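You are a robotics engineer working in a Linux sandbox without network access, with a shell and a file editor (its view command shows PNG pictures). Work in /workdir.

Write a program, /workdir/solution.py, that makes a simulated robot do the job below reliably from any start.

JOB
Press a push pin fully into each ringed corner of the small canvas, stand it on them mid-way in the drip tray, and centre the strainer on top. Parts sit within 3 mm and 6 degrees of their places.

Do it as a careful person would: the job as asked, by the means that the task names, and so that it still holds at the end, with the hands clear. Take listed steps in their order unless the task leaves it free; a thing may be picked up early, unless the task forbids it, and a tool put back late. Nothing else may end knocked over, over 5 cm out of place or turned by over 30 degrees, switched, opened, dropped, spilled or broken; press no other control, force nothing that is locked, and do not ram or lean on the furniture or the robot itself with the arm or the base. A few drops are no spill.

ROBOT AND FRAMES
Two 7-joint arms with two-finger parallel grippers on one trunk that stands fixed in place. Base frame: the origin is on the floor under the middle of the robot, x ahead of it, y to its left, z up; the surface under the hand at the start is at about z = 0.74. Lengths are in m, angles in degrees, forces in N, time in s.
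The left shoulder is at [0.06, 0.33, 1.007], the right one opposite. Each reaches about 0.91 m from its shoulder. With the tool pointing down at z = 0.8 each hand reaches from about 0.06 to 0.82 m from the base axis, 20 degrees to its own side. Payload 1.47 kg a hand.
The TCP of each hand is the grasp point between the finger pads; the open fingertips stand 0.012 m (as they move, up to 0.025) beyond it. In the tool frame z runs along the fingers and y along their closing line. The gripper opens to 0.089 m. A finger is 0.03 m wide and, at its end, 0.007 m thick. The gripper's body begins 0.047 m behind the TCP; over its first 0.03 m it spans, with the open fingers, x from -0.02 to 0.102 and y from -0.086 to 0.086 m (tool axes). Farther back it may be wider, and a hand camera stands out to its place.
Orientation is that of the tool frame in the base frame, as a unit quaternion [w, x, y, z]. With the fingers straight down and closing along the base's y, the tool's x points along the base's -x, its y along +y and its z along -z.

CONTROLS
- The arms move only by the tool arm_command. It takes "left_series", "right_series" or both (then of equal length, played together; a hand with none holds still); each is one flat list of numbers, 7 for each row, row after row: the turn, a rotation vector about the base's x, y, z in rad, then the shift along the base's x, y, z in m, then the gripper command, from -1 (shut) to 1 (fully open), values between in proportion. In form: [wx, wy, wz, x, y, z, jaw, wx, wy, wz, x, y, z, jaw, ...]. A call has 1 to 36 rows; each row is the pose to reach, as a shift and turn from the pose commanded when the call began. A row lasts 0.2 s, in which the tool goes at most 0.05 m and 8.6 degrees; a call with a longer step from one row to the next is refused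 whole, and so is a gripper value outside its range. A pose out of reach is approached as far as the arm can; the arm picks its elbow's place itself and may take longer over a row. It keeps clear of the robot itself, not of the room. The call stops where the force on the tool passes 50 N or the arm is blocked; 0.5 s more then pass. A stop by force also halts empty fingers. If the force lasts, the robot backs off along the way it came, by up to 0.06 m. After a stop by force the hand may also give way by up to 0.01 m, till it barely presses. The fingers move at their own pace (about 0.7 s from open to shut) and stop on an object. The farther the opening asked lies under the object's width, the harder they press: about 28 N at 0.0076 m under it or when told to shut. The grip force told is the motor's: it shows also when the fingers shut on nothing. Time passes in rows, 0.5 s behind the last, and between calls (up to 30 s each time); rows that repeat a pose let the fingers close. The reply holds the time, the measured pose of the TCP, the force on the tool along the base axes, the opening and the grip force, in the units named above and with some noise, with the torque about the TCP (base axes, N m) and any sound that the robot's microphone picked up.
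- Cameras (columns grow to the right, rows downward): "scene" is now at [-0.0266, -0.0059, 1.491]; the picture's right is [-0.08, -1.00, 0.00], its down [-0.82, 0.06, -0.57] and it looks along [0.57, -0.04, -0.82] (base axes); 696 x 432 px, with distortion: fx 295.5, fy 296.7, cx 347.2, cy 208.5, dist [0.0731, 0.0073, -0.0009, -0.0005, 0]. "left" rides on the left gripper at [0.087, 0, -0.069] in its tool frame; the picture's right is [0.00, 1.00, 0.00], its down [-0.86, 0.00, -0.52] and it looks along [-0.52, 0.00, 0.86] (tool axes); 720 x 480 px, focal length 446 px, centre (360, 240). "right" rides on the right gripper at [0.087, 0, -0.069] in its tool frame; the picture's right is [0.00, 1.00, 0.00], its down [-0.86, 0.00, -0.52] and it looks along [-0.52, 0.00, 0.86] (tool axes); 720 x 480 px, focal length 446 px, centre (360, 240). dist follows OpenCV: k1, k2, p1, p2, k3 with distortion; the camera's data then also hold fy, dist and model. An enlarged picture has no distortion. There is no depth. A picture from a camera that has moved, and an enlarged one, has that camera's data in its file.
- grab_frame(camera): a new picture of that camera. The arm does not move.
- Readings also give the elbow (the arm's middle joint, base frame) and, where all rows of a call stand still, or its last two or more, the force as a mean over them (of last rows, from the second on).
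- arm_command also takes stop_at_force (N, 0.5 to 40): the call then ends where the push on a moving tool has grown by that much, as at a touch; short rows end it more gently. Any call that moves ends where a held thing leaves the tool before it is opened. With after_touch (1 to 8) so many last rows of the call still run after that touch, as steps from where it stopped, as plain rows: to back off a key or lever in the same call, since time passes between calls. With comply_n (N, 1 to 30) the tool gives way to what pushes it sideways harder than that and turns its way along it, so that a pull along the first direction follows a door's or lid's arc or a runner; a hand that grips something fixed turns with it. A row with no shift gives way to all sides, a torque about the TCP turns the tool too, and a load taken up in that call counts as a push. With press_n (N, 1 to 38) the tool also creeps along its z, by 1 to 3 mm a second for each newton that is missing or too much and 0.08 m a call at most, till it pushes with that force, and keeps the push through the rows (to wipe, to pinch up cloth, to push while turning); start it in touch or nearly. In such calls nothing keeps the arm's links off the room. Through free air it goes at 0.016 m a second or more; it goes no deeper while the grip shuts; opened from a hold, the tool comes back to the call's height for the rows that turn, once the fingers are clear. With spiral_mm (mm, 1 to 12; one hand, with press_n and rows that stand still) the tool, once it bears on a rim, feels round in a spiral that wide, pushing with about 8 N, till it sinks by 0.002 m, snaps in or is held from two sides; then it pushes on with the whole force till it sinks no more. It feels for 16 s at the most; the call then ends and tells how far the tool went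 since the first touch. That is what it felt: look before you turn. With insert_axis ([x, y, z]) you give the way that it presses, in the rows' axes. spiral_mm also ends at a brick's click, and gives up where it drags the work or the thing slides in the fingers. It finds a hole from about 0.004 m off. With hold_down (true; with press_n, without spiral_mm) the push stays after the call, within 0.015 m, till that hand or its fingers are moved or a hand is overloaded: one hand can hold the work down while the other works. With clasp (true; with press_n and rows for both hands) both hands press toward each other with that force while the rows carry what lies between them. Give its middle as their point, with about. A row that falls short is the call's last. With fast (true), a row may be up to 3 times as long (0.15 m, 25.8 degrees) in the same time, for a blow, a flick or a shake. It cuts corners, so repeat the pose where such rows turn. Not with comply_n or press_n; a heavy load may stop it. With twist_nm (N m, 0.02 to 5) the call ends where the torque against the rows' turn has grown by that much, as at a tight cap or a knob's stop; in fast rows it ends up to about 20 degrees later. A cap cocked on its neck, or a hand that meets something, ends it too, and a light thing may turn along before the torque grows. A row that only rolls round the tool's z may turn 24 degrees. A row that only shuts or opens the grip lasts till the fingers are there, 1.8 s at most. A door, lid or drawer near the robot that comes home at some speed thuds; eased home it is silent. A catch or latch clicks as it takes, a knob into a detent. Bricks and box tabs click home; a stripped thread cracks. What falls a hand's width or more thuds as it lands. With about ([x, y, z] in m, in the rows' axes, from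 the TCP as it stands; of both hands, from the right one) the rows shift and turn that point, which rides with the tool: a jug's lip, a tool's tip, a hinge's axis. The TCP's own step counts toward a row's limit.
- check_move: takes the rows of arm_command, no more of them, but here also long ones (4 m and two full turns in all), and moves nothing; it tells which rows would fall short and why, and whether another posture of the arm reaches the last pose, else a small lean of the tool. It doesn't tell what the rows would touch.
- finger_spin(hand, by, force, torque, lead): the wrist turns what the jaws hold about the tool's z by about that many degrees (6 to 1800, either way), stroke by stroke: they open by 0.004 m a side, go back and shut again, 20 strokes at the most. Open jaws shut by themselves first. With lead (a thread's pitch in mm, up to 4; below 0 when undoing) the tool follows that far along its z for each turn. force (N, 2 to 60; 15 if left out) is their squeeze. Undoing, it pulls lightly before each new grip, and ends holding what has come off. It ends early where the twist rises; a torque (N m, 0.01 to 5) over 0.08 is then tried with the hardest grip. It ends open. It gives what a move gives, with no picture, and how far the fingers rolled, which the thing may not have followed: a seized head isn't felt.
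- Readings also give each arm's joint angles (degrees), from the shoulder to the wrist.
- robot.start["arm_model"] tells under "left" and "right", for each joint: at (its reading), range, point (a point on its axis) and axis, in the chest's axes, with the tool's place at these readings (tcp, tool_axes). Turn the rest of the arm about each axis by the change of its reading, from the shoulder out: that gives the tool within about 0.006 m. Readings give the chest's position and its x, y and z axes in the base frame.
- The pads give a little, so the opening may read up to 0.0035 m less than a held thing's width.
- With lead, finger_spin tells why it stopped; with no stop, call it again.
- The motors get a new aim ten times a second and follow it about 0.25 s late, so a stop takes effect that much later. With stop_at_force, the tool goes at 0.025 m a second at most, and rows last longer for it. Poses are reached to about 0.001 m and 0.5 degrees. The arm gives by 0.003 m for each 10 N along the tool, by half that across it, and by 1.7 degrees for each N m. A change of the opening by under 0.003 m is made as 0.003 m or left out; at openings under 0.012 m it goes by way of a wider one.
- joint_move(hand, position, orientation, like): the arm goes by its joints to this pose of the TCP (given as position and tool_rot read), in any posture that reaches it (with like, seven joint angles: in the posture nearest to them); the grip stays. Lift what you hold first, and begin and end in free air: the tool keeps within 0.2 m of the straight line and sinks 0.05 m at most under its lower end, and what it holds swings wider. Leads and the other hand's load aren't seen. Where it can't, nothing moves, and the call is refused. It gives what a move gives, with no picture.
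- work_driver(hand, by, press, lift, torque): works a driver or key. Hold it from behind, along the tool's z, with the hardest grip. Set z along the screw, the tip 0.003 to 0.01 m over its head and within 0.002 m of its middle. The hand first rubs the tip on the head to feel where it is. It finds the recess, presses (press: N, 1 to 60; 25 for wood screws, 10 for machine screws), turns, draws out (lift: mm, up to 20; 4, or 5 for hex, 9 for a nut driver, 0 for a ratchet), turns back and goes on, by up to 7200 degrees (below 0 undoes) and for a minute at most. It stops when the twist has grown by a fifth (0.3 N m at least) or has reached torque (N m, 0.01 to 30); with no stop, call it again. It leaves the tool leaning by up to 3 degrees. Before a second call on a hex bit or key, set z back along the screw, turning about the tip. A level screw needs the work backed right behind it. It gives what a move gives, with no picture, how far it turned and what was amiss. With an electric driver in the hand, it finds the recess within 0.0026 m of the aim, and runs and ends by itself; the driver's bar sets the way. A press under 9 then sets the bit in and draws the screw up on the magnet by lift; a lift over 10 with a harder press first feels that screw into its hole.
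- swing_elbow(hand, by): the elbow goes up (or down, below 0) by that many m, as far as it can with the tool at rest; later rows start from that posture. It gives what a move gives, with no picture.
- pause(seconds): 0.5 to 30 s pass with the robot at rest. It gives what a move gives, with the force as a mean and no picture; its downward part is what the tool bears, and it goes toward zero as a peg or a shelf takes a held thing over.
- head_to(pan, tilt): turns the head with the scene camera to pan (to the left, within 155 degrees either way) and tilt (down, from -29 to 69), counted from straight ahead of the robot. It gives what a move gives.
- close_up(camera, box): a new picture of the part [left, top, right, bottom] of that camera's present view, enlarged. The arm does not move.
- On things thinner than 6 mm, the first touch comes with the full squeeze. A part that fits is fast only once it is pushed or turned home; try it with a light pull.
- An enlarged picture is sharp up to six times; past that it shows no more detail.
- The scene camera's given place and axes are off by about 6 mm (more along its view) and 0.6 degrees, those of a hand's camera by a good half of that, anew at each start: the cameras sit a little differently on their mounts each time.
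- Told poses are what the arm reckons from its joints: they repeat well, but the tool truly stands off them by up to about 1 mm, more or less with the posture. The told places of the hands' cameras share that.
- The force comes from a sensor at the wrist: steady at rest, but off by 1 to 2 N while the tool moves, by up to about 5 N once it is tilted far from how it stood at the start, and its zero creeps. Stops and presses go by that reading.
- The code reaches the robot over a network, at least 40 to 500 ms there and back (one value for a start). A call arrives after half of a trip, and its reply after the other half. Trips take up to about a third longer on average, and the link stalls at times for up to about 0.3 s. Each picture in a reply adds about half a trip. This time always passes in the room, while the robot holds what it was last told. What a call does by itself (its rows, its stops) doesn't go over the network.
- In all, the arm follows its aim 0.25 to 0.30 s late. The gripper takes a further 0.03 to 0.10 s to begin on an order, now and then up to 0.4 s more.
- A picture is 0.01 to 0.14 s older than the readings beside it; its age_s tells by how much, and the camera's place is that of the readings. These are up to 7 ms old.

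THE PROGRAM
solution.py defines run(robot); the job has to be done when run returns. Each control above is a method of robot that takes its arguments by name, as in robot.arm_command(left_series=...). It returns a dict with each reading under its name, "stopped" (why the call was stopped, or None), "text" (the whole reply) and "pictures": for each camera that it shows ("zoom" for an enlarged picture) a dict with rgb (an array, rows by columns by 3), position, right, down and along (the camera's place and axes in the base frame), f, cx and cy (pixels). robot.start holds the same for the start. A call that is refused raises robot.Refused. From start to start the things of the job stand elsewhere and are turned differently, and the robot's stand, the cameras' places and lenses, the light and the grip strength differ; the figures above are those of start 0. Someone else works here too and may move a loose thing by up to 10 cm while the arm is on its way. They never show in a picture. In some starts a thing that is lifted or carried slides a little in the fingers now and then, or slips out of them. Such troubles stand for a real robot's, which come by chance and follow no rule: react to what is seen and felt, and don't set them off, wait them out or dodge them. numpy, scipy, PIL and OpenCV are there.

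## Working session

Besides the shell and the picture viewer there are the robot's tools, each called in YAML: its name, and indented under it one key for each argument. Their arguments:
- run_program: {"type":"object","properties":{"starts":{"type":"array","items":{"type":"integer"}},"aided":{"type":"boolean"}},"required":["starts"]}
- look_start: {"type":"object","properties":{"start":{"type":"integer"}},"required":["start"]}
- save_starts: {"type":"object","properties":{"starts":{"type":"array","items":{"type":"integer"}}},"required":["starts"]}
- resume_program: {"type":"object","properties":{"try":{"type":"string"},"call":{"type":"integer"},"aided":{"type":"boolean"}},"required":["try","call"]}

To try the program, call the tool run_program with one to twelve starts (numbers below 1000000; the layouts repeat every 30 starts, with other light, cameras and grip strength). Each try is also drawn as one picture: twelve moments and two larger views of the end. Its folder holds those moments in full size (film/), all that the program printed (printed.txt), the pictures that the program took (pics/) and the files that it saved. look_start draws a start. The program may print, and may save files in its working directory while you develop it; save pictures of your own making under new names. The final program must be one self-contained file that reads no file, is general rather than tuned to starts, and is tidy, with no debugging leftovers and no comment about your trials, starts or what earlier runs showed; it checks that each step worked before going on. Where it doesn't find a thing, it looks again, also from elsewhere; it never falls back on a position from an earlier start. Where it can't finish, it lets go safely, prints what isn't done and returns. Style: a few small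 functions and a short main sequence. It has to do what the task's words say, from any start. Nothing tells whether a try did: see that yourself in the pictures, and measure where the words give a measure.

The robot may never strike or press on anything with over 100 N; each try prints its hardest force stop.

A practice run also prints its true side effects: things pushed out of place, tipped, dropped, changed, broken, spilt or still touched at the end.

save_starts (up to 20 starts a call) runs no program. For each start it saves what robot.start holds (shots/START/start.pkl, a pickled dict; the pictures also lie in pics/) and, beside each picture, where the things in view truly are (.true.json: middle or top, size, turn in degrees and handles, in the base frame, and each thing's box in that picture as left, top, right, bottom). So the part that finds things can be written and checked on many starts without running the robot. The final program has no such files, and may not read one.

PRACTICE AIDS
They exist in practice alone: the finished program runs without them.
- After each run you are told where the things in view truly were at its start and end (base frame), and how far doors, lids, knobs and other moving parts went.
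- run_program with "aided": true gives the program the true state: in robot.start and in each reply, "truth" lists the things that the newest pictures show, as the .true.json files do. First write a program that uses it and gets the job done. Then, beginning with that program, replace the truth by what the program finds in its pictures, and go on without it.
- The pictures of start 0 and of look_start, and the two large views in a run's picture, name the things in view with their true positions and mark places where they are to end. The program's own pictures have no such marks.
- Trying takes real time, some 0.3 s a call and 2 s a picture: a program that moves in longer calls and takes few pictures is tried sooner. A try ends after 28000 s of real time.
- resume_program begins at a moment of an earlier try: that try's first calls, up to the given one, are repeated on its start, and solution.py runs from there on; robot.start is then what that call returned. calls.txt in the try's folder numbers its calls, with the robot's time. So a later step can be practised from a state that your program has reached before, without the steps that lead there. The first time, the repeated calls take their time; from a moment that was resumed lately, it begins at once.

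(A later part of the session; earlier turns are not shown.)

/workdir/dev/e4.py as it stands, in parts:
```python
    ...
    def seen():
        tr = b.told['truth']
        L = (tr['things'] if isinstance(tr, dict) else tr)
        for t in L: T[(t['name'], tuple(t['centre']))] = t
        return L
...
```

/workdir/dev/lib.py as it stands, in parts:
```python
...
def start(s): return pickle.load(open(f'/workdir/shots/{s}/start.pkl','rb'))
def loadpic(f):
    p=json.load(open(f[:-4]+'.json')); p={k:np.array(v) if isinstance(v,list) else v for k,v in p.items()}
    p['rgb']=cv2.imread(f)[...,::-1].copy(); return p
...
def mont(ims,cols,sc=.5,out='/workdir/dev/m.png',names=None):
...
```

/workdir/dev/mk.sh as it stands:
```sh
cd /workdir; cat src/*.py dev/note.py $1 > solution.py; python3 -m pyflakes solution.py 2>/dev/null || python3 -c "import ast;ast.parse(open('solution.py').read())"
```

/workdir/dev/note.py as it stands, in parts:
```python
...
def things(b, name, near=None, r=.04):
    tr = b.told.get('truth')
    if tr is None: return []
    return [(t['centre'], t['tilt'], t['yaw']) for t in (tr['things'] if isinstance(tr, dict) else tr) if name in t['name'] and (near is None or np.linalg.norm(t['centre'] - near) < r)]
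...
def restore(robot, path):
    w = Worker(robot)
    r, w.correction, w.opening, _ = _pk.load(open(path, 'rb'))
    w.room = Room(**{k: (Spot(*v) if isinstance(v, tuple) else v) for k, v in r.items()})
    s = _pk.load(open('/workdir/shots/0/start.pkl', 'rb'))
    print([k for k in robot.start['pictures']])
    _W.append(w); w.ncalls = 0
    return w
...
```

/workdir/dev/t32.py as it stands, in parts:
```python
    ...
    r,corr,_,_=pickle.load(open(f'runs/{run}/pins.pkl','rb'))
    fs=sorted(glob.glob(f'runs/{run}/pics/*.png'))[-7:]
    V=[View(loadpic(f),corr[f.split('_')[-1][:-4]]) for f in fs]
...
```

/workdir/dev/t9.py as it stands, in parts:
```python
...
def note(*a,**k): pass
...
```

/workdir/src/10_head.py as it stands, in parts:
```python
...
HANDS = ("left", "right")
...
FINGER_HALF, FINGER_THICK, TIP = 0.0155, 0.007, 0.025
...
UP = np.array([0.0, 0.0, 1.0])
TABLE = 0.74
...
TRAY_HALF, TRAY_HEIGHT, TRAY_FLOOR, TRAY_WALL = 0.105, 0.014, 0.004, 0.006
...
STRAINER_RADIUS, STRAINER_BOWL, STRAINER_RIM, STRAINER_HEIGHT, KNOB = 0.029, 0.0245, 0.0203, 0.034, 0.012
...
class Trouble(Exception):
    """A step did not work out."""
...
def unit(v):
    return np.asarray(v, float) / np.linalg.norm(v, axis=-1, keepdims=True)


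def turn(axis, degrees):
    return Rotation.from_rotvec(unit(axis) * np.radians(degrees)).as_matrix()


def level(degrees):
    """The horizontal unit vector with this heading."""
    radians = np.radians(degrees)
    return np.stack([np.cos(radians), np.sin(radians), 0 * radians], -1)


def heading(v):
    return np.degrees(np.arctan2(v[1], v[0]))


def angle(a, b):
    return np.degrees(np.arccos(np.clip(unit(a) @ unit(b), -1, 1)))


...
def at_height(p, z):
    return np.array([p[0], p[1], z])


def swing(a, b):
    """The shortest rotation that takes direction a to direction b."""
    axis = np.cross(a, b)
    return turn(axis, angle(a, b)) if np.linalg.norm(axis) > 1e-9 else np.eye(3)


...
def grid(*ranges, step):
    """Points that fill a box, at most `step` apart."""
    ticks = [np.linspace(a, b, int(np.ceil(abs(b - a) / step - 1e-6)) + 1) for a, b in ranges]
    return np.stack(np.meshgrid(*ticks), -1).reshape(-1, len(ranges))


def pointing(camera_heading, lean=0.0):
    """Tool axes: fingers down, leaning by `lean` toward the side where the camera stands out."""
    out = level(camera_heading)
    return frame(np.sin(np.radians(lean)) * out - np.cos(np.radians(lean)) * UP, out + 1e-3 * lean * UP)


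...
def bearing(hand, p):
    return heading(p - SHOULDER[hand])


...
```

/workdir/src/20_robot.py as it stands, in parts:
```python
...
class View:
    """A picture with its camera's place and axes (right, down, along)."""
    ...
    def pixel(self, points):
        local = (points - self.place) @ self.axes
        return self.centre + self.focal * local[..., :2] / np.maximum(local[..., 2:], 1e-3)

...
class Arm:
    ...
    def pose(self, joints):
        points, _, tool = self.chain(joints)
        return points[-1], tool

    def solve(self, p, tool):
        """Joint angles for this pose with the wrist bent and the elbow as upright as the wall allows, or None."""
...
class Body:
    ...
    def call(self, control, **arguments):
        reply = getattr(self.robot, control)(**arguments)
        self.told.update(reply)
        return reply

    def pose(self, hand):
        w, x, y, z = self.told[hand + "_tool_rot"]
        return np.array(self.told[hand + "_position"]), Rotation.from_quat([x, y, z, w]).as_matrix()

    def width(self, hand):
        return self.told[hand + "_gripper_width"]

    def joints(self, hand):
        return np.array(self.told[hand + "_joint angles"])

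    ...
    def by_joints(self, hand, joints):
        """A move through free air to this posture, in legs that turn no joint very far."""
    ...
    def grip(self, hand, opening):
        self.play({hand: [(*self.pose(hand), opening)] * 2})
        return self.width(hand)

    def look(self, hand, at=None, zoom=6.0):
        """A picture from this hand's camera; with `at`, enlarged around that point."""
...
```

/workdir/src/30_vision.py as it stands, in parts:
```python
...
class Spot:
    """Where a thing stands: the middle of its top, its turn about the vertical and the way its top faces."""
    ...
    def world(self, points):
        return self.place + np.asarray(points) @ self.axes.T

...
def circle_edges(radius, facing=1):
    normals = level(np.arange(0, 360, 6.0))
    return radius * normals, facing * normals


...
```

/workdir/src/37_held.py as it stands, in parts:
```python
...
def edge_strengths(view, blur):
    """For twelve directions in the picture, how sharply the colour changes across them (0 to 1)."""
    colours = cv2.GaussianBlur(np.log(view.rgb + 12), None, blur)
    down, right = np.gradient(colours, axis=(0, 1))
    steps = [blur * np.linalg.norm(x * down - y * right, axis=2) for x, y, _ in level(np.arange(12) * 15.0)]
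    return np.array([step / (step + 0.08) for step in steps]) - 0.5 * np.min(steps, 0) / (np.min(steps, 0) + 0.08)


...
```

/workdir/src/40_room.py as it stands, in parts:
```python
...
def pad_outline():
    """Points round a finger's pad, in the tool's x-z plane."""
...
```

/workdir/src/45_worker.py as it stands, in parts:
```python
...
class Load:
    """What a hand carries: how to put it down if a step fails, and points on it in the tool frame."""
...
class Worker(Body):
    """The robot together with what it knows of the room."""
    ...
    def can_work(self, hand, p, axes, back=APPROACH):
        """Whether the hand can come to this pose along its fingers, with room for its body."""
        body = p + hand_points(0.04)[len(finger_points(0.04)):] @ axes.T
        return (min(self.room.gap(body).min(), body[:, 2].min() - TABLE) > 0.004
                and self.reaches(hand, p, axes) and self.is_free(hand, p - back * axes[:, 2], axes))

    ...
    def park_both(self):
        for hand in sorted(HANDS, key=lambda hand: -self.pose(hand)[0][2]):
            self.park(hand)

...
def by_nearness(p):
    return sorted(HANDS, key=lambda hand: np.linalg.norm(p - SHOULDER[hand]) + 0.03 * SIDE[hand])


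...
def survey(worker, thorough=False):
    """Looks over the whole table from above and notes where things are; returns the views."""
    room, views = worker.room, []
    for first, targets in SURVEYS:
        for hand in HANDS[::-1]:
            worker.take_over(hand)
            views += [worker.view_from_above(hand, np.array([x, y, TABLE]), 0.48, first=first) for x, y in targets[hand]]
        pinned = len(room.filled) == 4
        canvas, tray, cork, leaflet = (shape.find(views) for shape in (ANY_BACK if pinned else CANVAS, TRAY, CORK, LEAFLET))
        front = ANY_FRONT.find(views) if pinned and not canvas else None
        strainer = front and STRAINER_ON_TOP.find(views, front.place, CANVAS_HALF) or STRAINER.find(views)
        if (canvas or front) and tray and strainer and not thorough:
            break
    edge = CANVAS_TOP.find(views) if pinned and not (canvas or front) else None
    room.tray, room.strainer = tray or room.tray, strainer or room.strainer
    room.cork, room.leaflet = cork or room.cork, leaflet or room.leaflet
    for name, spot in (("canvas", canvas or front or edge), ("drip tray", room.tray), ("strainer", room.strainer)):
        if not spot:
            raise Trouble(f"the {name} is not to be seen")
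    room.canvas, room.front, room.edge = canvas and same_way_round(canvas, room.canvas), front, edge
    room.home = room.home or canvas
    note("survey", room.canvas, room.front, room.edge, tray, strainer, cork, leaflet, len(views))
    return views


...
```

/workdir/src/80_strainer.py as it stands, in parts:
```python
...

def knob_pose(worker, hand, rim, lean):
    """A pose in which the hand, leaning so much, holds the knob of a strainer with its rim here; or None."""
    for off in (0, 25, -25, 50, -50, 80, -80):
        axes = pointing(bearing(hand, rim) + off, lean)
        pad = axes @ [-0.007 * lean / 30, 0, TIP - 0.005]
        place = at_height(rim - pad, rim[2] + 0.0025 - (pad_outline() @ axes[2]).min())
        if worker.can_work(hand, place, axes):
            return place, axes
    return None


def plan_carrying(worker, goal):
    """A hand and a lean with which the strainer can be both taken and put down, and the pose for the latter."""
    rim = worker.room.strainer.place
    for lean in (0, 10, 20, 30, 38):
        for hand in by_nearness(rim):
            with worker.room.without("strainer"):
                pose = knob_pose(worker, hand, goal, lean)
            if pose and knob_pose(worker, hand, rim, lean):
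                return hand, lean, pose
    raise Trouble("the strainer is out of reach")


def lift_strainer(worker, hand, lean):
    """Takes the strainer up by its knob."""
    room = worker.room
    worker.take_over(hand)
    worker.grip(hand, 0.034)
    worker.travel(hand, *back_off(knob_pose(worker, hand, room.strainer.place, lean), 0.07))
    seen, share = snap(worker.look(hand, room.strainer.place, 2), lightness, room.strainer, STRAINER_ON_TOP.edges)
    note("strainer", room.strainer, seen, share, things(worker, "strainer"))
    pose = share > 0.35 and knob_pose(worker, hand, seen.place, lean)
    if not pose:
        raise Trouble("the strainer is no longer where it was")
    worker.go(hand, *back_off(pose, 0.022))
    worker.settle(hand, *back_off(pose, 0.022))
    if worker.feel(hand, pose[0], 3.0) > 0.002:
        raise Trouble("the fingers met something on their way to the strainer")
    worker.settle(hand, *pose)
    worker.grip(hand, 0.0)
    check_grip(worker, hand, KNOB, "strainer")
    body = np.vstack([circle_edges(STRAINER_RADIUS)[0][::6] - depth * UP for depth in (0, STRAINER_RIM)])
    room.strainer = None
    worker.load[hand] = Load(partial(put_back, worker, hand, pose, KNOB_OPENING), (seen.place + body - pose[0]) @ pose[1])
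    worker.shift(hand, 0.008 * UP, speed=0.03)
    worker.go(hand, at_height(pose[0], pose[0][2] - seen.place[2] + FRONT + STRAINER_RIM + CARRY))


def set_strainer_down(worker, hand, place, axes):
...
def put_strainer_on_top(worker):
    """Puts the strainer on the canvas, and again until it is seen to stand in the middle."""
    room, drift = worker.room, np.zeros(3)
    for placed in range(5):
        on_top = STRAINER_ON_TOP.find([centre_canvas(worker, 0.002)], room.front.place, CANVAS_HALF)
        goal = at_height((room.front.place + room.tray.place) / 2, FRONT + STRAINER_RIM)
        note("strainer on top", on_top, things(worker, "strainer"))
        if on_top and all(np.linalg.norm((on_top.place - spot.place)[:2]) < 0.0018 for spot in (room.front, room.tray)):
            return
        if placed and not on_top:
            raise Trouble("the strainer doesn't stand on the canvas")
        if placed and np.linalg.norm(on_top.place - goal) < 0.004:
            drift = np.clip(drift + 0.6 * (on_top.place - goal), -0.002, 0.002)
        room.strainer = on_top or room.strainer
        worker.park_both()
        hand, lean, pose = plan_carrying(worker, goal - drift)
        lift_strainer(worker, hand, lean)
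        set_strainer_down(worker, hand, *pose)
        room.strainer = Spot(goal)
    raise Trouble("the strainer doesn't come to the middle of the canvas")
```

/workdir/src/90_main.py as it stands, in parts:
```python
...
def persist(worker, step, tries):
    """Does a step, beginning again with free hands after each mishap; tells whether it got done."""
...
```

```bash
cd /workdir && grep "checkpoint centred" runs/023_start22/log.txt runs/023_start2/log.txt; cat > dev/f12.py <<'E'
MAXT = 14
_travel = Worker.travel
_F = [0, .2, .35, .5, .6, .7, .8, .9, 1]
def _dropping(self, hand, p, axes):
    load = self.load[hand]
    if _F and len(load.points) == 20:
        f = _F.pop(0)
        begin, end = self.joints(hand), self.arms[hand].solve(p, axes)
        route = [begin]; self.by_joints = lambda h, j: route.append(j); self.is_at = lambda *a: True
        try: _travel(self, hand, p, axes)
        finally: del self.by_joints, self.is_at
        k, r = divmod(f * (len(route) - 1), 1); k = int(k)
        for j in route[1:k + 1]: self.by_joints(hand, j)
        if r > 0: self.by_joints(hand, route[k] + r * (route[k + 1] - route[k]))
        self.grip(hand, 0.02); self.load[hand] = Load()
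        self.call('pause', seconds=1.0); self.look(hand)
        note('DROP', f, len(route), self.pose(hand)[0], things(self, 'strainer'))
        raise Trouble('dev drop')
    return _travel(self, hand, p, axes)
Worker.travel = _dropping
def run(robot):
    w = restore(robot, '/workdir/runs/023_start22/centred.pkl')
    s = _pk.load(open('/workdir/shots/22/start.pkl', 'rb'))
    robot.start['pictures'] = {**s['pictures'], **robot.start['pictures']}
    w.opening = {h: w.width(h) for h in HANDS}
    print(persist(w, stack_up, 12))
    persist(w, Worker.park_both, 2)
E
sh dev/mk.sh dev/f12.py
```

```text
runs/023_start22/log.txt:[376 539s r696] checkpoint centred
runs/023_start2/log.txt:[429 675s r781] checkpoint centred
```

resume_program:
  try: "023_start22"
  call: 376
  aided: true

```text
start 22: the program ran to its end; ended at 1101 s after 281 calls; force stops 0; side effects: none; picture: runs/035_start22/film.png
truly, at the start (base frame, m): small white canvas middle [0.383, -0.022, 0.748], turned 75.0 degrees; pouring strainer middle [0.648, -0.07, 0.757], turned -116.0 degrees; large push pin middle [0.589, -0.089, 0.747], turned -178.0 degrees; large push pin middle [0.514, -0.026, 0.747], turned -129.0 degrees; large push pin middle [0.299, 0.215, 0.747], turned -52.0 degrees; large push pin middle [0.365, 0.093, 0.747], turned -175.0 degrees; canvas leaflet middle [0.572, 0.378, 0.873], turned 9.0 degrees; cork block middle [0.385, 0.147, 0.75], turned 0.0 degrees; drip tray middle [0.605, 0.102, 0.747], turned 0.0 degrees
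truly, at the end (base frame, m): small white canvas middle [0.605, 0.103, 0.773], turned 0.0 degrees; pouring strainer middle [0.629, -0.022, 0.764], turned -115.0 degrees; canvas leaflet middle [0.572, 0.378, 0.873], turned 9.0 degrees; cork block middle [0.385, 0.147, 0.75], turned 0.0 degrees
['left']
Mishap: dev drop.
Mishap: dev drop.
Mishap: dev drop.
Mishap: the strainer is not to be seen.
Mishap: the strainer is not to be seen.
Mishap: the strainer is not to be seen.
Mishap: the strainer is not to be seen.
Mishap: the strainer is not to be seen.
Mishap: the strainer is not to be seen.
Mishap: the strainer is not to be seen.
Mishap: the strainer is not to be seen.
Mishap: the strainer is not to be seen.
False
```

```bash
cd /workdir && cut -c1-200 runs/035_start22/log.txt | grep "DROP\|TROUBLE\|survey\|on top\|touch\|nudge" | grep -v "dev drop"
```

```text
[12 554s r21] survey None Spot([606.3 102.4],-0.7,z781.5,t0.1) None Spot([606.5 102. ],-0.2) Spot([647.6 -70.8],0.0) Spot([386.  148.4],179.3) Spot([596.3 284.4],8.6) 4
[17 567s r28] strainer on top None [([0.648, -0.07, 0.757], 0, -116.0)]
[31 586s r40] DROP 0 2 [ 0.6475 -0.0701  0.847 ] [([0.645, -0.067, 0.757], 0, -120.0)]
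[43 600s r58] survey None Spot([606.2 102.7],-0.7,z781.5,t0.1) None Spot([606.5 102.3],-0.2) Spot([644.2 -67.6],0.0) Spot([385.9 148. ],179.4) Spot([588.2 282.8],8.6) 4
[48 613s r65] strainer on top None [([0.645, -0.067, 0.757], 0, -120.0)]
[64 634s r79] DROP 0.2 2 [ 0.6422 -0.0322  0.847 ] [([0.641, -0.033, 0.757], 0, -117.0)]
[76 651s r98] survey None Spot([606.1 102.4],-0.7,z781.8,t0.2) None Spot([606.3 102.1],-0.3) Spot([642. -33.],0.0) Spot([386.  148.4],179.3) Spot([588.2 282.9],8.6) 4
[81 664s r106] strainer on top None [([0.641, -0.033, 0.757], 0, -117.0)]
[98 686s r119] DROP 0.35 2 [0.6344 0.0157 0.8473] [([0.629, -0.022, 0.764], 25, -115.0)]
[118 722s r158] TROUBLE the strainer is not to be seen
[138 768s r201] TROUBLE the strainer is not to be seen
[158 812s r244] TROUBLE the strainer is not to be seen
[178 857s r288] TROUBLE the strainer is not to be seen
[198 901s r332] TROUBLE the strainer is not to be seen
[218 949s r376] TROUBLE the strainer is not to be seen
[238 996s r423] TROUBLE the strainer is not to be seen
[258 1040s r465] TROUBLE the strainer is not to be seen
[278 1086s r507] TROUBLE the strainer is not to be seen
```

```bash
cd /workdir && python - <<'E'
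import sys; sys.path.insert(0,'dev')
from lib import *
fs=sorted(glob.glob('runs/035_start22/pics/*.png'))[-7:]
ims=[]
for f in fs:
    v=View(loadpic(f)); u=v.pixel(np.array([.629,-.022,.764])).astype(int)
    if 50<u[0]<670 and 50<u[1]<430: ims.append(cv2.resize(v.rgb[u[1]-50:u[1]+50,u[0]-50:u[0]+50],None,fx=3,fy=3,interpolation=cv2.INTER_CUBIC))
fs=sorted(glob.glob('runs/035_start22/pics/*.png'))
for f in fs:
    p=loadpic(f)
    if 800<p['f']<1000: ims.append(cv2.resize(p['rgb'],(450,300))[:,75:375])
fs=sorted(glob.glob('runs/028_start26/pics/*.png'))[-7:]
for f in fs: ims.append(cv2.resize(loadpic(f)['rgb'],(450,300))[:,75:375])
mont(ims,5,1,'/tmp/m.png')
E
grep -h "strainer" runs/028_start26/log.txt | tail -3 | cut -c1-200
```

```text
[734 1095s r1090] strainer on top None [([0.637, 0.093, 0.806], 71, 2.0)]
[738 1103s r1094] strainer Spot([606.8 104.3],0.0) Spot([614.7 100.5],0.0) 0.15 [([0.637, 0.093, 0.806], 71, 2.0)]
[738 1103s r1094] TROUBLE the strainer is no longer where it was
```

View /tmp/m.png

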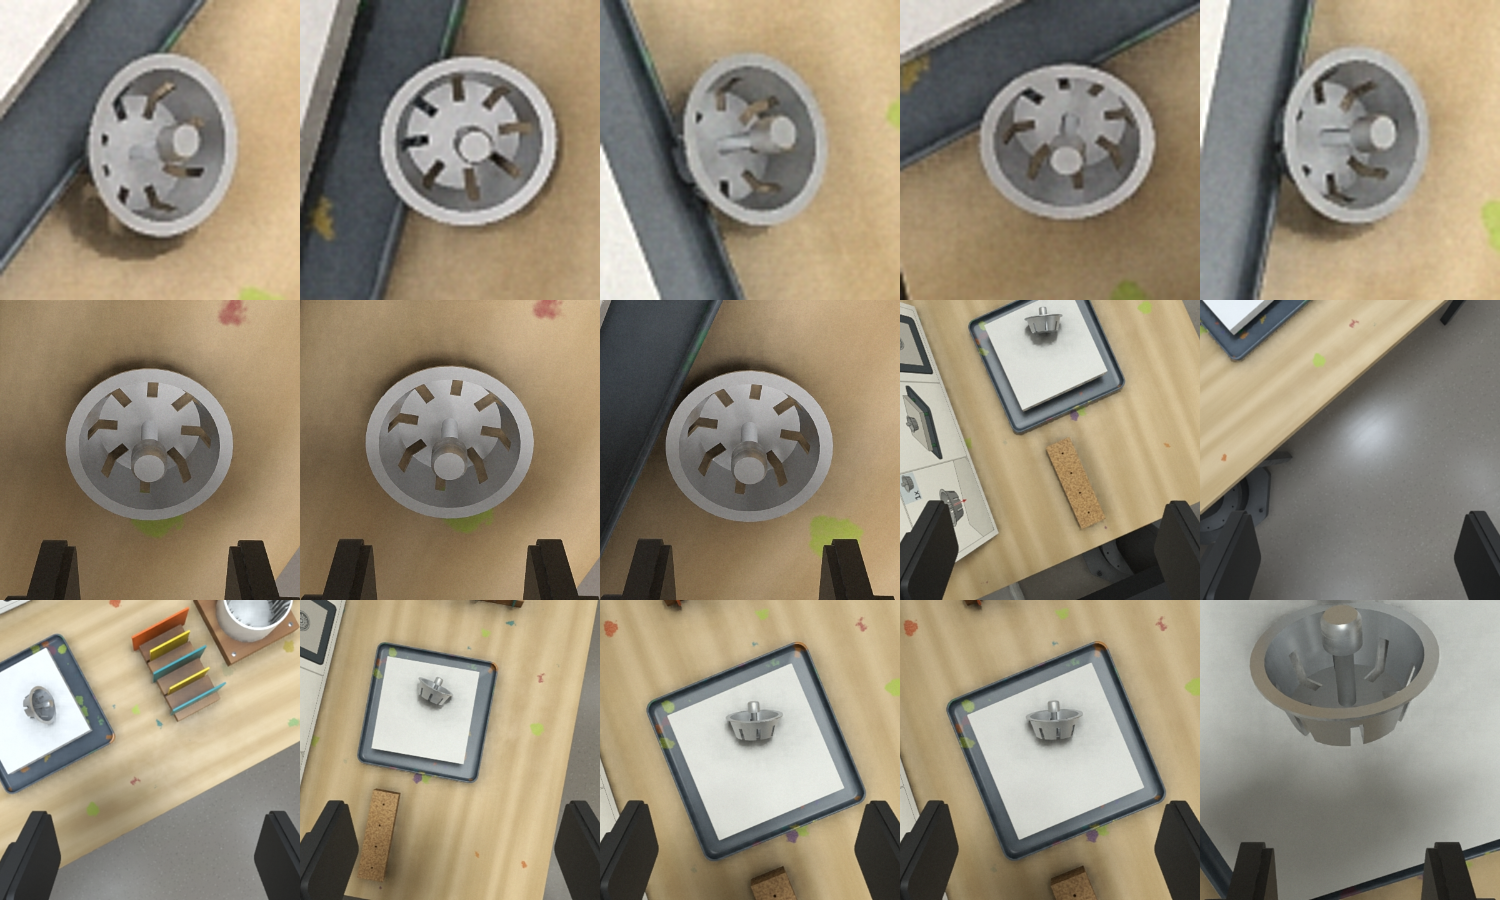

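```bash
cd /workdir && cat > dev/t34.py <<'E'
import sys,time; sys.path.insert(0,'dev')
from lib import *
def match_rim(views, places, normals, blur):
    """The spot, out of these places and normals, at which the strainer's rim matches the pictures best, and how well."""
    circle = level(np.arange(0, 360, 15.0))
    scores = np.zeros((len(normals), len(places)))
    for view in views:
        strengths = edge_strengths(view, blur * view.focal / np.linalg.norm(places.mean(0) - view.place))
        strengths = np.pad(strengths, [(0, 0), (1, 1), (1, 1)])
        middles, scales = view.pixel(places) + 1, np.linalg.norm(places.mean(0) - view.place) / np.linalg.norm(places - view.place, axis=1)
        for k, normal in enumerate(normals):
            spot = Spot(places.mean(0), 0, normal)
            points = spot.world(np.vstack([STRAINER_RADIUS * circle, STRAINER_BOWL * circle]))
            tangents = np.cross(normal, points - spot.place)
            ways = np.rint(heading((view.pixel(points + 0.01 * tangents) - view.pixel(points)).T) / 15).astype(int) % 12
            u, v = np.moveaxis(np.rint(view.pixel(places[:, None] + points - spot.place)).astype(int) + 1, -1, 0)
            scores[k] += strengths[ways, v.clip(0, strengths.shape[1] - 1), u.clip(0, strengths.shape[2] - 1)].mean(1) / len(views)
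    k, m = np.unravel_index(scores.argmax(), scores.shape)
    return Spot(places[m], 0, normals[k]), scores.max()
for run,ck,near,fs in (('035_start22','023_start22/centred',[.634,.0,0],slice(-7,None)),('028_start26','028_start26/pins',[.61,.08,0],slice(-7,-2))):
    r,corr,_,_=pickle.load(open(f'runs/{ck}.pkl','rb'))
    fs=sorted(glob.glob(f'runs/{run}/pics/*.png'))[fs]
    V=[View(loadpic(f),corr[f.split('_')[-1][:-4]]) for f in fs]
    near=at_height(near,TABLE)
    V=[v for v in V if (np.abs(v.pixel(near)-v.centre)<[300,180]).all()]; print(len(V))
    for blur,step in ((.001,.003),(.0015,.004)):
        t=time.time()
        places=near+grid((-.06,.06),(-.06,.06),(.02,.072),step=step)
        normals=[turn(level(a),t)@UP for t in range(0,80,15) for a in np.linspace(0,360,int(24*np.sin(np.radians(t)))+1,endpoint=False)]
        s,sc=match_rim(V,places,normals,blur); print(len(places),len(normals),s.place,angle(s.normal,UP).round(),heading(s.normal).round(),round(sc,2),time.time()-t)
        for _ in range(2):
            s,sc=match_rim(V,s.place+grid(*[(-.003,.003)]*3,step=.00075),unit(s.world(grid((-.18,.18),(-.18,.18),(1,1),step=.045))-s.place),.0008); print('  ',s.place,angle(s.normal,UP).round(),heading(s.normal).round(),round(sc,2),time.time()-t)
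E
python dev/t34.py
```

```text
4
31939 82 [ 0.631  -0.024   0.7687] 30.0 -90.0 0.57 40.090299129486084
   [ 0.6295 -0.024   0.7679] 25.0 -96.0 0.62 41.441285371780396
   [ 0.6295 -0.024   0.7679] 25.0 -96.0 0.62 42.838054895401
13454 82 [ 0.63  -0.024  0.768] 30.0 -90.0 0.64 17.505714893341064
   [ 0.63  -0.024  0.768] 25.0 -96.0 0.63 18.87680411338806
   [ 0.63  -0.024  0.768] 25.0 -96.0 0.63 20.25123357772827
4
31939 82 [0.568  0.026  0.8091] 75.0 -90.0 0.45 47.12958288192749
   [0.5687 0.0268 0.8099] 75.0 -90.0 0.45 48.65763211250305
   [0.5687 0.0268 0.8099] 75.0 -90.0 0.45 50.17240357398987
13454 82 [0.634 0.1   0.788] 30.0 180.0 0.48 16.570430517196655
   [0.6332 0.097  0.785 ] 38.0 180.0 0.4 17.967870950698853
   [0.6325 0.0963 0.7865] 41.0 -172.0 0.4 19.434622526168823
```

```bash
cd /workdir && cat > dev/t35.py <<'E'
exec(open('dev/t34.py').read().split("for run,ck")[0])
r,corr,_,_=pickle.load(open(f'runs/028_start26/pins.pkl','rb'))
fs=sorted(glob.glob(f'runs/028_start26/pics/*.png'))[-7:-2]
V=[View(loadpic(f),corr[f.split('_')[-1][:-4]]) for f in fs]
near=np.array([.639,.093,.807])
V=[v for v in V if (np.abs(v.pixel(near)-v.centre)<[300,200]).all()]; print(len(V))
normals=[turn(level(a),t)@UP for t in (65,71,77) for a in range(0,360,6)]
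for blur in (.0006,.001,.0015):
    s,sc=match_rim(V,near+grid(*[(-.006,.006)]*3,step=.001),normals,blur); print(s.place,angle(s.normal,UP).round(),heading(s.normal).round(),round(sc,2))
ims=[]
for v in V:
    im=v.rgb.copy(); u=v.pixel(near).astype(int)
    im=cv2.resize(im[max(0,u[1]-50):u[1]+50,u[0]-50:u[0]+50],None,fx=4,fy=4,interpolation=cv2.INTER_CUBIC)
    for q in v.pixel(s.world(circle_edges(.029)[0])): cv2.circle(im,tuple(((q+.5-[u[0]-50,max(0,u[1]-50)])*4).astype(int).tolist()),1,(255,0,0),-1)
    ims.append(im); print(match_rim([v],s.place[None],[s.normal],.001)[1])
mont(ims,4,1,'/tmp/m.png')
E
python dev/t35.py
```

```text
3
[0.642 0.093 0.804] 71.0 -18.0 0.4
[0.641 0.092 0.809] 71.0 -18.0 0.46
[0.641 0.092 0.806] 71.0 -18.0 0.51
0.44148500575878497
0.48445076226880984
0.45141964160073106
```

View /tmp/m.png

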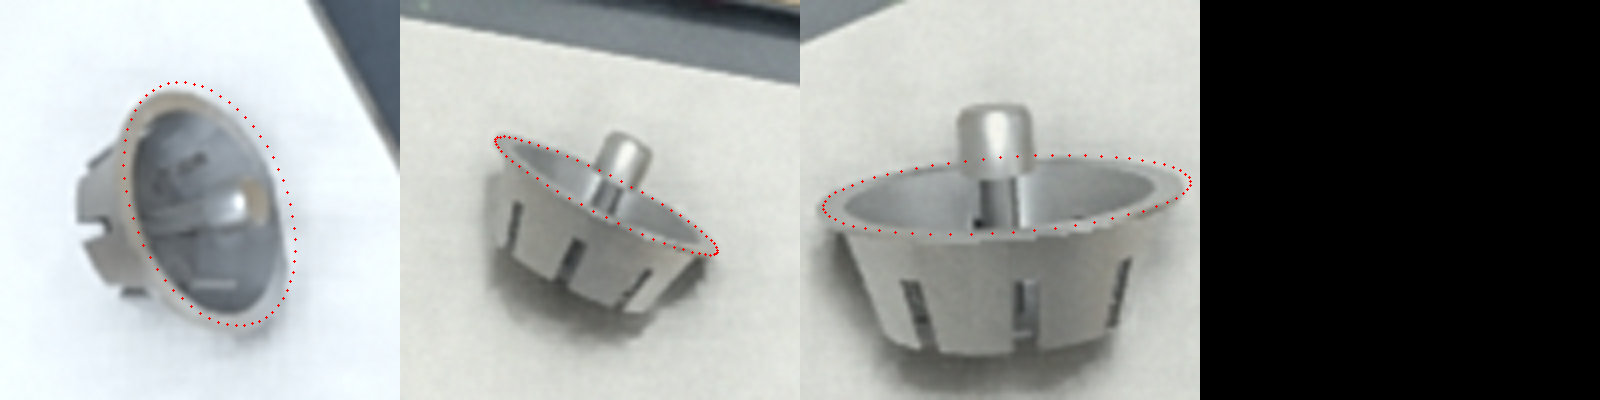

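```bash
cd /workdir && python - <<'E'
def sub(p,a,b):
    s=open(p).read(); assert s.count(a)==1,(p,a,s.count(a)); open(p,'w').write(s.replace(a,b))
open('src/37_held.py','a').write('''

def match_rim(views, places, normals):
    """The spot, out of these places and normals, at which the strainer's rim matches the views best, and how well."""
    rim = np.vstack([circle_edges(radius)[0][::3] for radius in (STRAINER_RADIUS, STRAINER_BOWL)])
    middle, scores, counts = places.mean(0), np.zeros((len(normals), len(places))), np.zeros(len(places))
    for view in views:
        strengths = edge_strengths(view, 0.0012 * view.focal / np.linalg.norm(middle - view.place))
        shown = (np.abs(view.pixel(places) - view.centre) < view.centre - 35).all(1)
        counts += shown
        for k, normal in enumerate(normals):
            points = rim @ swing(UP, normal).T
            tangents = view.pixel(middle + points + 0.01 * np.cross(normal, points)) - view.pixel(middle + points)
            pixels = np.rint(view.pixel(places[shown, None] + points).clip(0, 2 * view.centre - 1)).astype(int)
            ways = np.rint(heading(tangents.T) / 15).astype(int) % 12
            scores[k, shown] += strengths[ways, pixels[..., 1], pixels[..., 0]].mean(1)
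    scores /= np.maximum(counts, 3)
    k, m = np.unravel_index(scores.argmax(), scores.shape)
    return Spot(places[m], 0.0, normals[k]), scores.max()


def leaning_strainer(views, tray):
    """The strainer where it leans on the tray's rim, or None."""
    places = grid((-0.14, 0.14), (-0.14, 0.14), (0.012, 0.024), step=0.004)
    normals = [turn(level(tray.yaw + side), tilt) @ UP for side in range(0, 360, 30) for tilt in (15, 30, 45)]
    spot, _ = match_rim(views, tray.world(places[np.abs(places).max(1) > 0.07]), normals)
    spot, match = match_rim(views, spot.place + grid(*[(-0.004, 0.004)] * 3, step=0.0008),
                            unit(grid((-0.25, 0.25), (-0.25, 0.25), (1, 1), step=0.05) @ spot.axes.T))
    return spot if match > 0.53 else None
''')
sub('src/45_worker.py','''    room.tray, room.strainer = tray or room.tray, strainer or room.strainer
''','''    room.tray = tray or room.tray
    room.strainer = strainer or front and leaning_strainer(views, room.tray) or room.strainer
''')
f='src/80_strainer.py'
sub(f,'''def knob_pose(worker, hand, rim, lean):
    """A pose in which the hand, leaning so much, holds the knob of a strainer with its rim here; or None."""
    for off in (0, 25, -25, 50, -50, 80, -80):
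        axes = pointing(bearing(hand, rim) + off, lean)
        pad = axes @ [-0.007 * lean / 30, 0, TIP - 0.005]
        place = at_height(rim - pad, rim[2] + 0.0025 - (pad_outline() @ axes[2]).min())
        if worker.can_work(hand, place, axes):
            return place, axes
    return None
''','''def knob_pose(worker, hand, rim, lean):
    """A pose in which the hand, leaning so much, holds the knob of a strainer with its rim on this spot; or None."""
    for off in (0, 25, -25, 50, -50, 80, -80):
        axes = pointing(bearing(hand, rim.place) + off - rim.yaw, lean)
        place = at_height(-axes @ [-0.007 * lean / 30, 0, TIP - 0.005], 0.0025 - (pad_outline() @ axes[2]).min())
        if worker.can_work(hand, rim.world(place), rim.axes @ axes):
            return rim.world(place), rim.axes @ axes
    return None
''')
sub(f,'''    rim = worker.room.strainer.place
    for lean in (0, 10, 20, 30, 38):
        for hand in by_nearness(rim):''','''    rim = worker.room.strainer
    for lean in (0, 10, 20, 30, 38):
        for hand in by_nearness(rim.place):''')
sub(f,"knob_pose(worker, hand, room.strainer.place, lean)","knob_pose(worker, hand, room.strainer, lean)")
sub(f,"knob_pose(worker, hand, seen.place, lean)","knob_pose(worker, hand, seen, lean)")
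sub(f,"(seen.place + body - pose[0])","(seen.world(body) - pose[0])")
sub(f,"plan_carrying(worker, goal - drift)","plan_carrying(worker, Spot(goal - drift))")
E
cat > dev/t34.py <<'E'
import sys,time; sys.path.insert(0,'dev')
from lib import *
_m=match_rim
def match_rim(*a):
    r=_m(*a); print('  ',r[0].place,angle(r[0].normal,UP).round(),round(r[1],2)); return r
for run,ck,fs in (('035_start22','023_start22/centred',slice(-7,None)),('028_start26','028_start26/pins',slice(-7,-3)),('032_start9','028_start9/pins',slice(-7,None)),('028_start23','028_start23/pins',slice(-5,-1))):
    r,corr,_,_=pickle.load(open(f'runs/{ck}.pkl','rb'))
    fs=sorted(glob.glob(f'runs/{run}/pics/*.png'))[fs]
    V=[View(loadpic(f),corr[f.split('_')[-1][:-4]]) for f in fs]
    t=time.time(); print(run,leaning_strainer(V,Spot(*r['tray'])),time.time()-t)
E
python dev/t34.py
```

```text
035_start22 Spot(place=array([ 0.6294, -0.0241,  0.7658]), yaw=0.0, normal=array([-0.0502, -0.4427,  0.8953])) 11.562720775604248
028_start26 Spot(place=array([0.5391, 0.1978, 0.7682]), yaw=0.0, normal=array([-0.0477,  0.8565,  0.5139])) 6.5360352993011475
032_start9 None 9.411479949951172
028_start23 None 6.667504072189331
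```

```bash
cd /workdir && sed -i 's/^from lib import \*/exec(open("dev\/lib.py").read())/' dev/t34.py && python dev/t34.py; sed -i 's/_F = \[0, .2, .35, .5, .6, .7, .8, .9, 1\]/_F = [.33, .45, .3, .4, .5, .6]/' dev/f12.py; sh dev/mk.sh dev/f12.py
```

```text
   [ 0.6294 -0.0225  0.765 ] 15.0 0.6
   [ 0.6294 -0.0241  0.7658] 26.0 0.63
035_start22 Spot(place=array([ 0.6294, -0.0241,  0.7658]), yaw=0.0, normal=array([-0.0502, -0.4427,  0.8953])) 10.885848999023438
   [0.5359 0.1946 0.765 ] 45.0 0.45
   [0.5391 0.1978 0.7682] 59.0 0.54
028_start26 Spot(place=array([0.5391, 0.1978, 0.7682]), yaw=0.0, normal=array([-0.0477,  0.8565,  0.5139])) 6.310016632080078
   [ 0.8327 -0.0287  0.777 ] 45.0 0.38
   [ 0.8303 -0.0287  0.7754] 57.0 0.43
032_start9 None 8.762217283248901
   [ 0.6215 -0.0235  0.765 ] 45.0 0.39
   [ 0.6223 -0.0235  0.7626] 41.0 0.41
028_start23 None 6.190466642379761
```

resume_program:
  try: "023_start22"
  call: 376
  aided: true

```text
start 22: the program ran to its end; ended at 1010 s after 267 calls; force stops 0; side effects: none; picture: runs/036_start22/film.png
truly, at the start (base frame, m): small white canvas middle [0.383, -0.022, 0.748], turned 75.0 degrees; pouring strainer middle [0.648, -0.07, 0.757], turned -116.0 degrees; large push pin middle [0.589, -0.089, 0.747], turned -178.0 degrees; large push pin middle [0.514, -0.026, 0.747], turned -129.0 degrees; large push pin middle [0.299, 0.215, 0.747], turned -52.0 degrees; large push pin middle [0.365, 0.093, 0.747], turned -175.0 degrees; canvas leaflet middle [0.572, 0.378, 0.873], turned 9.0 degrees; cork block middle [0.385, 0.147, 0.75], turned 0.0 degrees; drip tray middle [0.605, 0.102, 0.747], turned 0.0 degrees
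truly, at the end (base frame, m): small white canvas middle [0.605, 0.103, 0.773], turned 0.0 degrees; pouring strainer middle [0.643, -0.062, 0.757], turned 121.0 degrees; canvas leaflet middle [0.572, 0.378, 0.873], turned 9.0 degrees; cork block middle [0.385, 0.147, 0.75], turned 0.0 degrees
['left']
Mishap: dev drop.
Mishap: the strainer is no longer where it was.
Mishap: the strainer is no longer where it was.
Mishap: the strainer is no longer where it was.
Mishap: the strainer is no longer where it was.
Mishap: the strainer is no longer where it was.
Mishap: the strainer is no longer where it was.
Mishap: the strainer is no longer where it was.
Mishap: the strainer is no longer where it was.
Mishap: the strainer is no longer where it was.
Mishap: the strainer is no longer where it was.
Mishap: the strainer is no longer where it was.
False
```

```bash
cd /workdir && cut -c1-200 runs/036_start22/log.txt | grep "DROP\|TROUBLE\|survey\|strainer\|nudge" | grep -v "dev drop" | head -40
```

```text
[12 555s r22] survey None Spot([606.1 102.5],-0.8,z781.3,t0.2) None Spot([606.4 102. ],-0.3) Spot([647.2 -71. ],0.0) Spot([386.3 148.2],179.8) Spot([588.2 283. ],8.7) 4
[17 569s r34] strainer on top None [([0.648, -0.07, 0.757], 0, -116.0)]
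[21 576s r39] strainer Spot([647.2 -71. ],0.0) Spot([647.3 -70.4],0.0) 0.9 [([0.648, -0.07, 0.757], 0, -116.0)]
[33 589s r50] DROP 0.33 2 [ 0.6426 -0.0129  0.8473] [([0.643, -0.062, 0.757], 148, 121.0)]
[45 605s r75] survey None Spot([606.4 102.2],-0.7,z781.6,t0.1) None Spot([606.7 101.8],-0.3) Spot([643.9 -63.7],0.0) Spot([386.1 148.5],179.5) Spot([596.3 284.4],8.6) 4
[50 618s r85] strainer on top None [([0.643, -0.062, 0.757], 148, 121.0)]
[54 626s r92] strainer Spot([643.9 -63.7],0.0) Spot([643.8 -63.2],0.0) 0.16666666666666666 [([0.643, -0.062, 0.757], 148, 121.0)]
[54 626s r92] TROUBLE the strainer is no longer where it was
[66 643s r115] survey None Spot([606.2 102.8],-0.7,z781.4,t0.2) None Spot([606.5 102.4],-0.3) Spot([643.5 -62.9],0.0) Spot([386.3 148.4],179.5) Spot([596.3 284.2],8.6) 4
[71 658s r129] strainer on top None [([0.643, -0.062, 0.757], 148, 121.0)]
[75 667s r137] strainer Spot([643.5 -62.9],0.0) Spot([644.  -61.2],0.0) 0.26666666666666666 [([0.643, -0.062, 0.757], 148, 121.0)]
[75 667s r137] TROUBLE the strainer is no longer where it was
[87 684s r160] survey None Spot([606.  102.5],-0.8,z781.3,t0.2) None Spot([606.4 102.1],-0.3) Spot([643.5 -63.2],0.0) Spot([386.  148.3],179.7) Spot([588.2 283. ],8.6) 4
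[92 698s r175] strainer on top None [([0.643, -0.062, 0.757], 148, 121.0)]
[96 706s r181] strainer Spot([643.5 -63.2],0.0) Spot([643.5 -61.9],0.0) 0.23333333333333334 [([0.643, -0.062, 0.757], 148, 121.0)]
[96 706s r181] TROUBLE the strainer is no longer where it was
[108 719s r204] survey None Spot([606.1 102.5],-0.8,z781.5,t0.1) None Spot([606.4 102.1],-0.3) Spot([643.5 -63.3],0.0) Spot([384.6 146.2],180.0) Spot([596.3 284.4],8.6) 4
[113 732s r216] strainer on top None [([0.643, -0.062, 0.757], 148, 121.0)]
[117 740s r223] strainer Spot([643.5 -63.3],0.0) Spot([643.6 -61.7],0.0) 0.21666666666666667 [([0.643, -0.062, 0.757], 148, 121.0)]
[117 740s r223] TROUBLE the strainer is no longer where it was
[129 756s r247] survey None Spot([606.7 102.3],-0.7,z781.6,t0.1) None Spot([607.  101.9],-0.3) Spot([644.2 -63.4],0.0) Spot([386.4 148.1],179.6) Spot([588.2 282.9],8.6) 4
[134 770s r259] strainer on top None [([0.643, -0.062, 0.757], 148, 121.0)]
[138 779s r266] strainer Spot([644.2 -63.4],0.0) Spot([643.7 -63.2],0.0) 0.23333333333333334 [([0.643, -0.062, 0.757], 148, 121.0)]
[138 779s r266] TROUBLE the strainer is no longer where it was
[150 794s r289] survey None Spot([606.1 102.8],-0.7,z781.5,t0.1) None Spot([606.4 102.3],-0.2) Spot([643.6 -62.9],0.0) Spot([385.4 148.7],179.4) Spot([596.3 284.4],8.6) 4
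[155 808s r302] strainer on top None [([0.643, -0.062, 0.757], 148, 121.0)]
[159 816s r311] strainer Spot([643.6 -62.9],0.0) Spot([643.8 -60.5],0.0) 0.3333333333333333 [([0.643, -0.062, 0.757], 148, 121.0)]
[159 816s r311] TROUBLE the strainer is no longer where it was
[171 832s r339] survey None Spot([606.4 102.5],-0.8,z781.3,t0.2) None Spot([606.7 102.2],-0.3) Spot([643.9 -63.1],0.0) Spot([385.9 147.9],180.5) Spot([596.3 284.5],8.6) 4
[176 847s r352] strainer on top None [([0.643, -0.062, 0.757], 148, 121.0)]
[180 854s r359] strainer Spot([643.9 -63.1],0.0) Spot([643.  -63.1],0.0) 0.16666666666666666 [([0.643, -0.062, 0.757], 148, 121.0)]
[180 854s r359] TROUBLE the strainer is no longer where it was
[192 870s r384] survey None Spot([606.4 102.3],-0.7,z781.5,t0.1) None Spot([606.6 101.9],-0.3) Spot([643.9 -63.5],0.0) Spot([386.  147.9],-0.2) Spot([588.2 282.9],8.6) 4
[197 883s r396] strainer on top None [([0.643, -0.062, 0.757], 148, 121.0)]
[201 891s r402] strainer Spot([643.9 -63.5],0.0) Spot([643.5 -62.9],0.0) 0.23333333333333334 [([0.643, -0.062, 0.757], 148, 121.0)]
[201 891s r402] TROUBLE the strainer is no longer where it was
[213 908s r426] survey None Spot([606.1 102.6],-0.8,z781.6,t0.1) None Spot([606.4 102.1],-0.2) Spot([643.5 -63.1],0.0) Spot([386.2 148.6],179.3) Spot([596.3 284.3],8.6) 4
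[218 922s r440] strainer on top None [([0.643, -0.062, 0.757], 148, 121.0)]
[222 931s r449] strainer Spot([643.5 -63.1],0.0) Spot([643.9 -61.4],0.0) 0.23333333333333334 [([0.643, -0.062, 0.757], 148, 121.0)]
[222 931s r449] TROUBLE the strainer is no longer where it was
```

```bash
cd /workdir && sed -i 's/return spot if match > 0.53 else None/return spot if match > 0.55 else None/' src/37_held.py && cat > dev/f13.py <<'E'
MAXT = 8
def run(robot):
    w = restore(robot, '/workdir/runs/023_start22/centred.pkl')
    s = _pk.load(open('/workdir/shots/22/start.pkl', 'rb'))
    robot.start['pictures'] = {**s['pictures'], **robot.start['pictures']}
    w.opening = {h: w.width(h) for h in HANDS}
    for spot in ([.02, -.111, 0], [-.112, -.05, 0]):
        survey(w); w.park_both()
        hand, lean, pose = plan_carrying(w, Spot(at_height(w.room.tray.world(spot), TABLE + TRAY_HEIGHT + STRAINER_RIM)))
        lift_strainer(w, hand, lean)
        set_strainer_down(w, hand, *pose)
        w.look(hand); note('PLACED', things(w, 'strainer'))
        print(persist(w, stack_up, 3))
    persist(w, Worker.park_both, 2)
E
sh dev/mk.sh dev/f13.py
```

```text
(no output)
```

resume_program:
  try: "023_start22"
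  call: 376
  aided: true

```text
start 22: the program ran to its end; ended at 980 s after 223 calls; force stops 0; side effects: none; picture: runs/037_start22/film.png
truly, at the start (base frame, m): small white canvas middle [0.383, -0.022, 0.748], turned 75.0 degrees; pouring strainer middle [0.648, -0.07, 0.757], turned -116.0 degrees; large push pin middle [0.589, -0.089, 0.747], turned -178.0 degrees; large push pin middle [0.514, -0.026, 0.747], turned -129.0 degrees; large push pin middle [0.299, 0.215, 0.747], turned -52.0 degrees; large push pin middle [0.365, 0.093, 0.747], turned -175.0 degrees; canvas leaflet middle [0.572, 0.378, 0.873], turned 9.0 degrees; cork block middle [0.385, 0.147, 0.75], turned 0.0 degrees; drip tray middle [0.605, 0.102, 0.747], turned 0.0 degrees
truly, at the end (base frame, m): small white canvas middle [0.604, 0.102, 0.773], turned 0.0 degrees; pouring strainer middle [0.484, 0.055, 0.764], turned -108.0 degrees; canvas leaflet middle [0.572, 0.378, 0.873], turned 9.0 degrees; cork block middle [0.385, 0.147, 0.75], turned 0.0 degrees
['left']
True
Mishap: the strainer is not to be seen.
Mishap: the strainer is not to be seen.
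Mishap: the strainer is not to be seen.
False
```

```bash
cd /workdir && cut -c1-200 runs/037_start22/log.txt | grep "PLACED\|TROUBLE\|survey\|strainer\|nudge" | grep -v "dev drop" | head -40
```

```text
[12 554s r21] survey None Spot([606.3 102.4],-0.8,z781.4,t0.2) None Spot([606.6 102. ],-0.3) Spot([647.6 -70.9],0.0) Spot([386.1 148.6],179.1) Spot([596.3 284.3],8.6) 4
[16 569s r28] strainer Spot([647.6 -70.9],0.0) Spot([647.1 -70.3],0.0) 0.9 [([0.648, -0.07, 0.757], 0, -116.0)]
[31 588s r40] strainer touch [ 0.0703 -0.6607  0.4   ] [-0.4  0.8  0.8]
[34 591s r44] PLACED [([0.626, -0.018, 0.765], 31, -113.0)]
[52 624s r107] survey None Spot([605.7 102.4],-0.8,z781.3,t0.2) None Spot([606. 102.],-0.3) None Spot([388.5 145.9],179.1) Spot([588.2 283. ],8.6) 7
[57 660s r126] strainer on top None [([0.626, -0.018, 0.765], 31, -113.0)]
[61 667s r131] strainer Spot([625.4 -19.7],0.0,z767.4,t29.0) Spot([625.2 -19.2],-0.3,z767.4,t29.0) 0.9666666666666667 [([0.626, -0.018, 0.765], 31, -113.0)]
[75 683s r145] strainer touch [ 0.1856  0.4023 -0.2   ] [-0.1  0.6  0.7]
[80 691s r152] strainer on top Spot([608.5  99.1],0.0) [([0.608, 0.1, 0.799], 0, -102.0)]
[84 698s r156] strainer Spot([608.5  99.1],0.0) Spot([608.3  99.3],0.0) 0.75 [([0.608, 0.1, 0.799], 0, -102.0)]
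[100 714s r171] strainer touch [ 0.5003 -0.6742  0.2   ] [-0.2  0.   0.2]
[105 721s r177] strainer on top Spot([602.9 100.3],0.0) [([0.602, 0.101, 0.799], 0, -101.0)]
[109 728s r182] strainer Spot([602.9 100.3],0.0) Spot([602.2 100.5],0.0) 0.7333333333333333 [([0.602, 0.101, 0.799], 0, -101.0)]
[124 743s r198] strainer touch [-0.0146 -0.1661  0.1   ] [ 0.1 -0.2  0. ]
[129 749s r203] strainer on top Spot([606.7 102.9],0.0) [([0.606, 0.104, 0.799], 0, -101.0)]
[140 765s r224] survey None Spot([605.8 102.1],-0.7,z781.3,t0.2) None Spot([606.4 101.8],-0.3) Spot([606.7 103.5],0.0) Spot([386.6 148.4],179.6) Spot([588.2 283. ],8.6) 4
[144 782s r234] strainer Spot([606.7 103.5],0.0) Spot([605.6 103.7],0.0) 0.7 [([0.606, 0.104, 0.799], 0, -101.0)]
[158 797s r248] strainer touch [ 0.5747 -0.6343  8.3   ] [-0.2  0.   0.1]
[161 800s r251] PLACED [([0.484, 0.055, 0.764], 28, -108.0)]
[180 832s r308] TROUBLE the strainer is not to be seen
[200 892s r375] TROUBLE the strainer is not to be seen
[220 953s r441] TROUBLE the strainer is not to be seen
```

```bash
cd /workdir && for f in runs/023_start*/log.txt runs/028_start*/log.txt; do echo -n "$(dirname $f | cut -c6-) "; grep "standing\|strainer on top" $f | tail -8 | grep -B1 "on top Spot" | grep -v "^--" | sed 's/.*standing Spot(\[\([^]]*\)\].*/c \1/; s/.*on top Spot(\[\([^]]*\)\].*/s \1/' | tr '\n' ' ' ; echo; done; cat > dev/t34.py <<'E'
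import sys,time; sys.path.insert(0,'dev')
exec(open("dev/lib.py").read())
_m=match_rim
def match_rim(*a):
    r=_m(*a); print('  ',r[0].place,angle(r[0].normal,UP).round(),round(r[1],2)); return r
for run,ck,fs in (('037_start22','023_start22/centred',slice(-7,None)),):
    r,corr,_,_=pickle.load(open(f'runs/{ck}.pkl','rb'))
    fs=sorted(glob.glob(f'runs/{run}/pics/*.png'))[fs]
    V=[View(loadpic(f),corr[f.split('_')[-1][:-4]]) for f in fs]
    t=time.time(); print(run,leaning_strainer(V,Spot(*r['tray'])),time.time()-t)
    ims=[]
    for v in V:
        u=v.pixel(np.array([.484,.055,.767])).astype(int); print(u)
        if 50<u[0]<670 and 50<u[1]<430: ims.append(cv2.resize(v.rgb[u[1]-50:u[1]+50,u[0]-50:u[0]+50],None,fx=3,fy=3,interpolation=cv2.INTER_CUBIC))
    mont(ims,5,1,'/tmp/m.png')
E
python dev/t34.py
```

```text
023_start10 
023_start12 c 654.8  51.1 s 655.5  51.6 
023_start13 c 606.6  51.8 s 609.4  47.  c 606.5  51.3 s 609.4  49.  c 606.7  51.5 s 607.2  51.8 
023_start14 c  674.6 -109.3 s  674.8 -107.4 c  674.7 -109.4 s  675.8 -112.7 c  674.6 -109.3 s  675.4 -108.4 
023_start15 c 673.4 -42.6 s 674.1 -43.4 
023_start16 c 658.2 100.6 s 657.7 101.  
023_start18 c 607.9  46.9 s 608.4  47.5 
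023_start2 c 704.1  51.  s 704.6  50.1 
023_start20 c  679.2 -110.8 s  679.4 -110.4 
023_start22 c 605.8 101.9 s 605.8 101.3 
023_start6 c  674.8 -109.2 s  675.8 -109.5 
023_start8 
028_start17 c 657.2 100.7 s 656.1 100.8 
028_start19 
028_start21 c 677.6 -39.7 s 678.8 -41.2 c 677.6 -39.8 s 677.7 -38.9 
028_start23 
028_start24 
028_start25 c 608.4 103.  s 611.8 102.6 c 608.3 103.1 s 606.7 101.7 c 608.3 103.1 s 608.1 104.3 c 608.1 102.9 s 608.  103.1 
028_start26 
028_start27 
028_start28 c 703.1  98.7 s 703.   99.4 
028_start29 
028_start8 c 606.   51.7 s 607.5  52.4 
028_start9 
   [0.6825 0.1892 0.769 ] 45.0 0.47
   [0.6785 0.1916 0.765 ] 51.0 0.51
037_start22 None 14.588021755218506
[309 117]
[110 362]
[452 408]
[439 162]
[122  53]
[ 83 266]
[340 301]
```

```bash
cd /workdir && cp /tmp/m.png /tmp/m1.png; python - <<'E'
import sys; sys.path.insert(0,'dev')
from lib import *
fs=sorted(glob.glob('runs/037_start22/pics/*.png'))
ims=[];nm=[]
for f in fs:
    p=loadpic(f); n=f.split('/')[-1]
    if p['position'][2]<.95 and p['f']<600: ims.append(cv2.resize(p['rgb'][150:450,210:510],None,fx=1,fy=1)); nm.append(n)
a=cv2.imread('/tmp/m1.png')[...,::-1]
ims+= [a[r:r+300,c:c+300] for r in range(0,a.shape[0],300) for c in range(0,a.shape[1],300)][:7]; nm+=['']*7
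mont(ims,5,1,'/tmp/m.png',nm)
E
```

```text
(no output)
```

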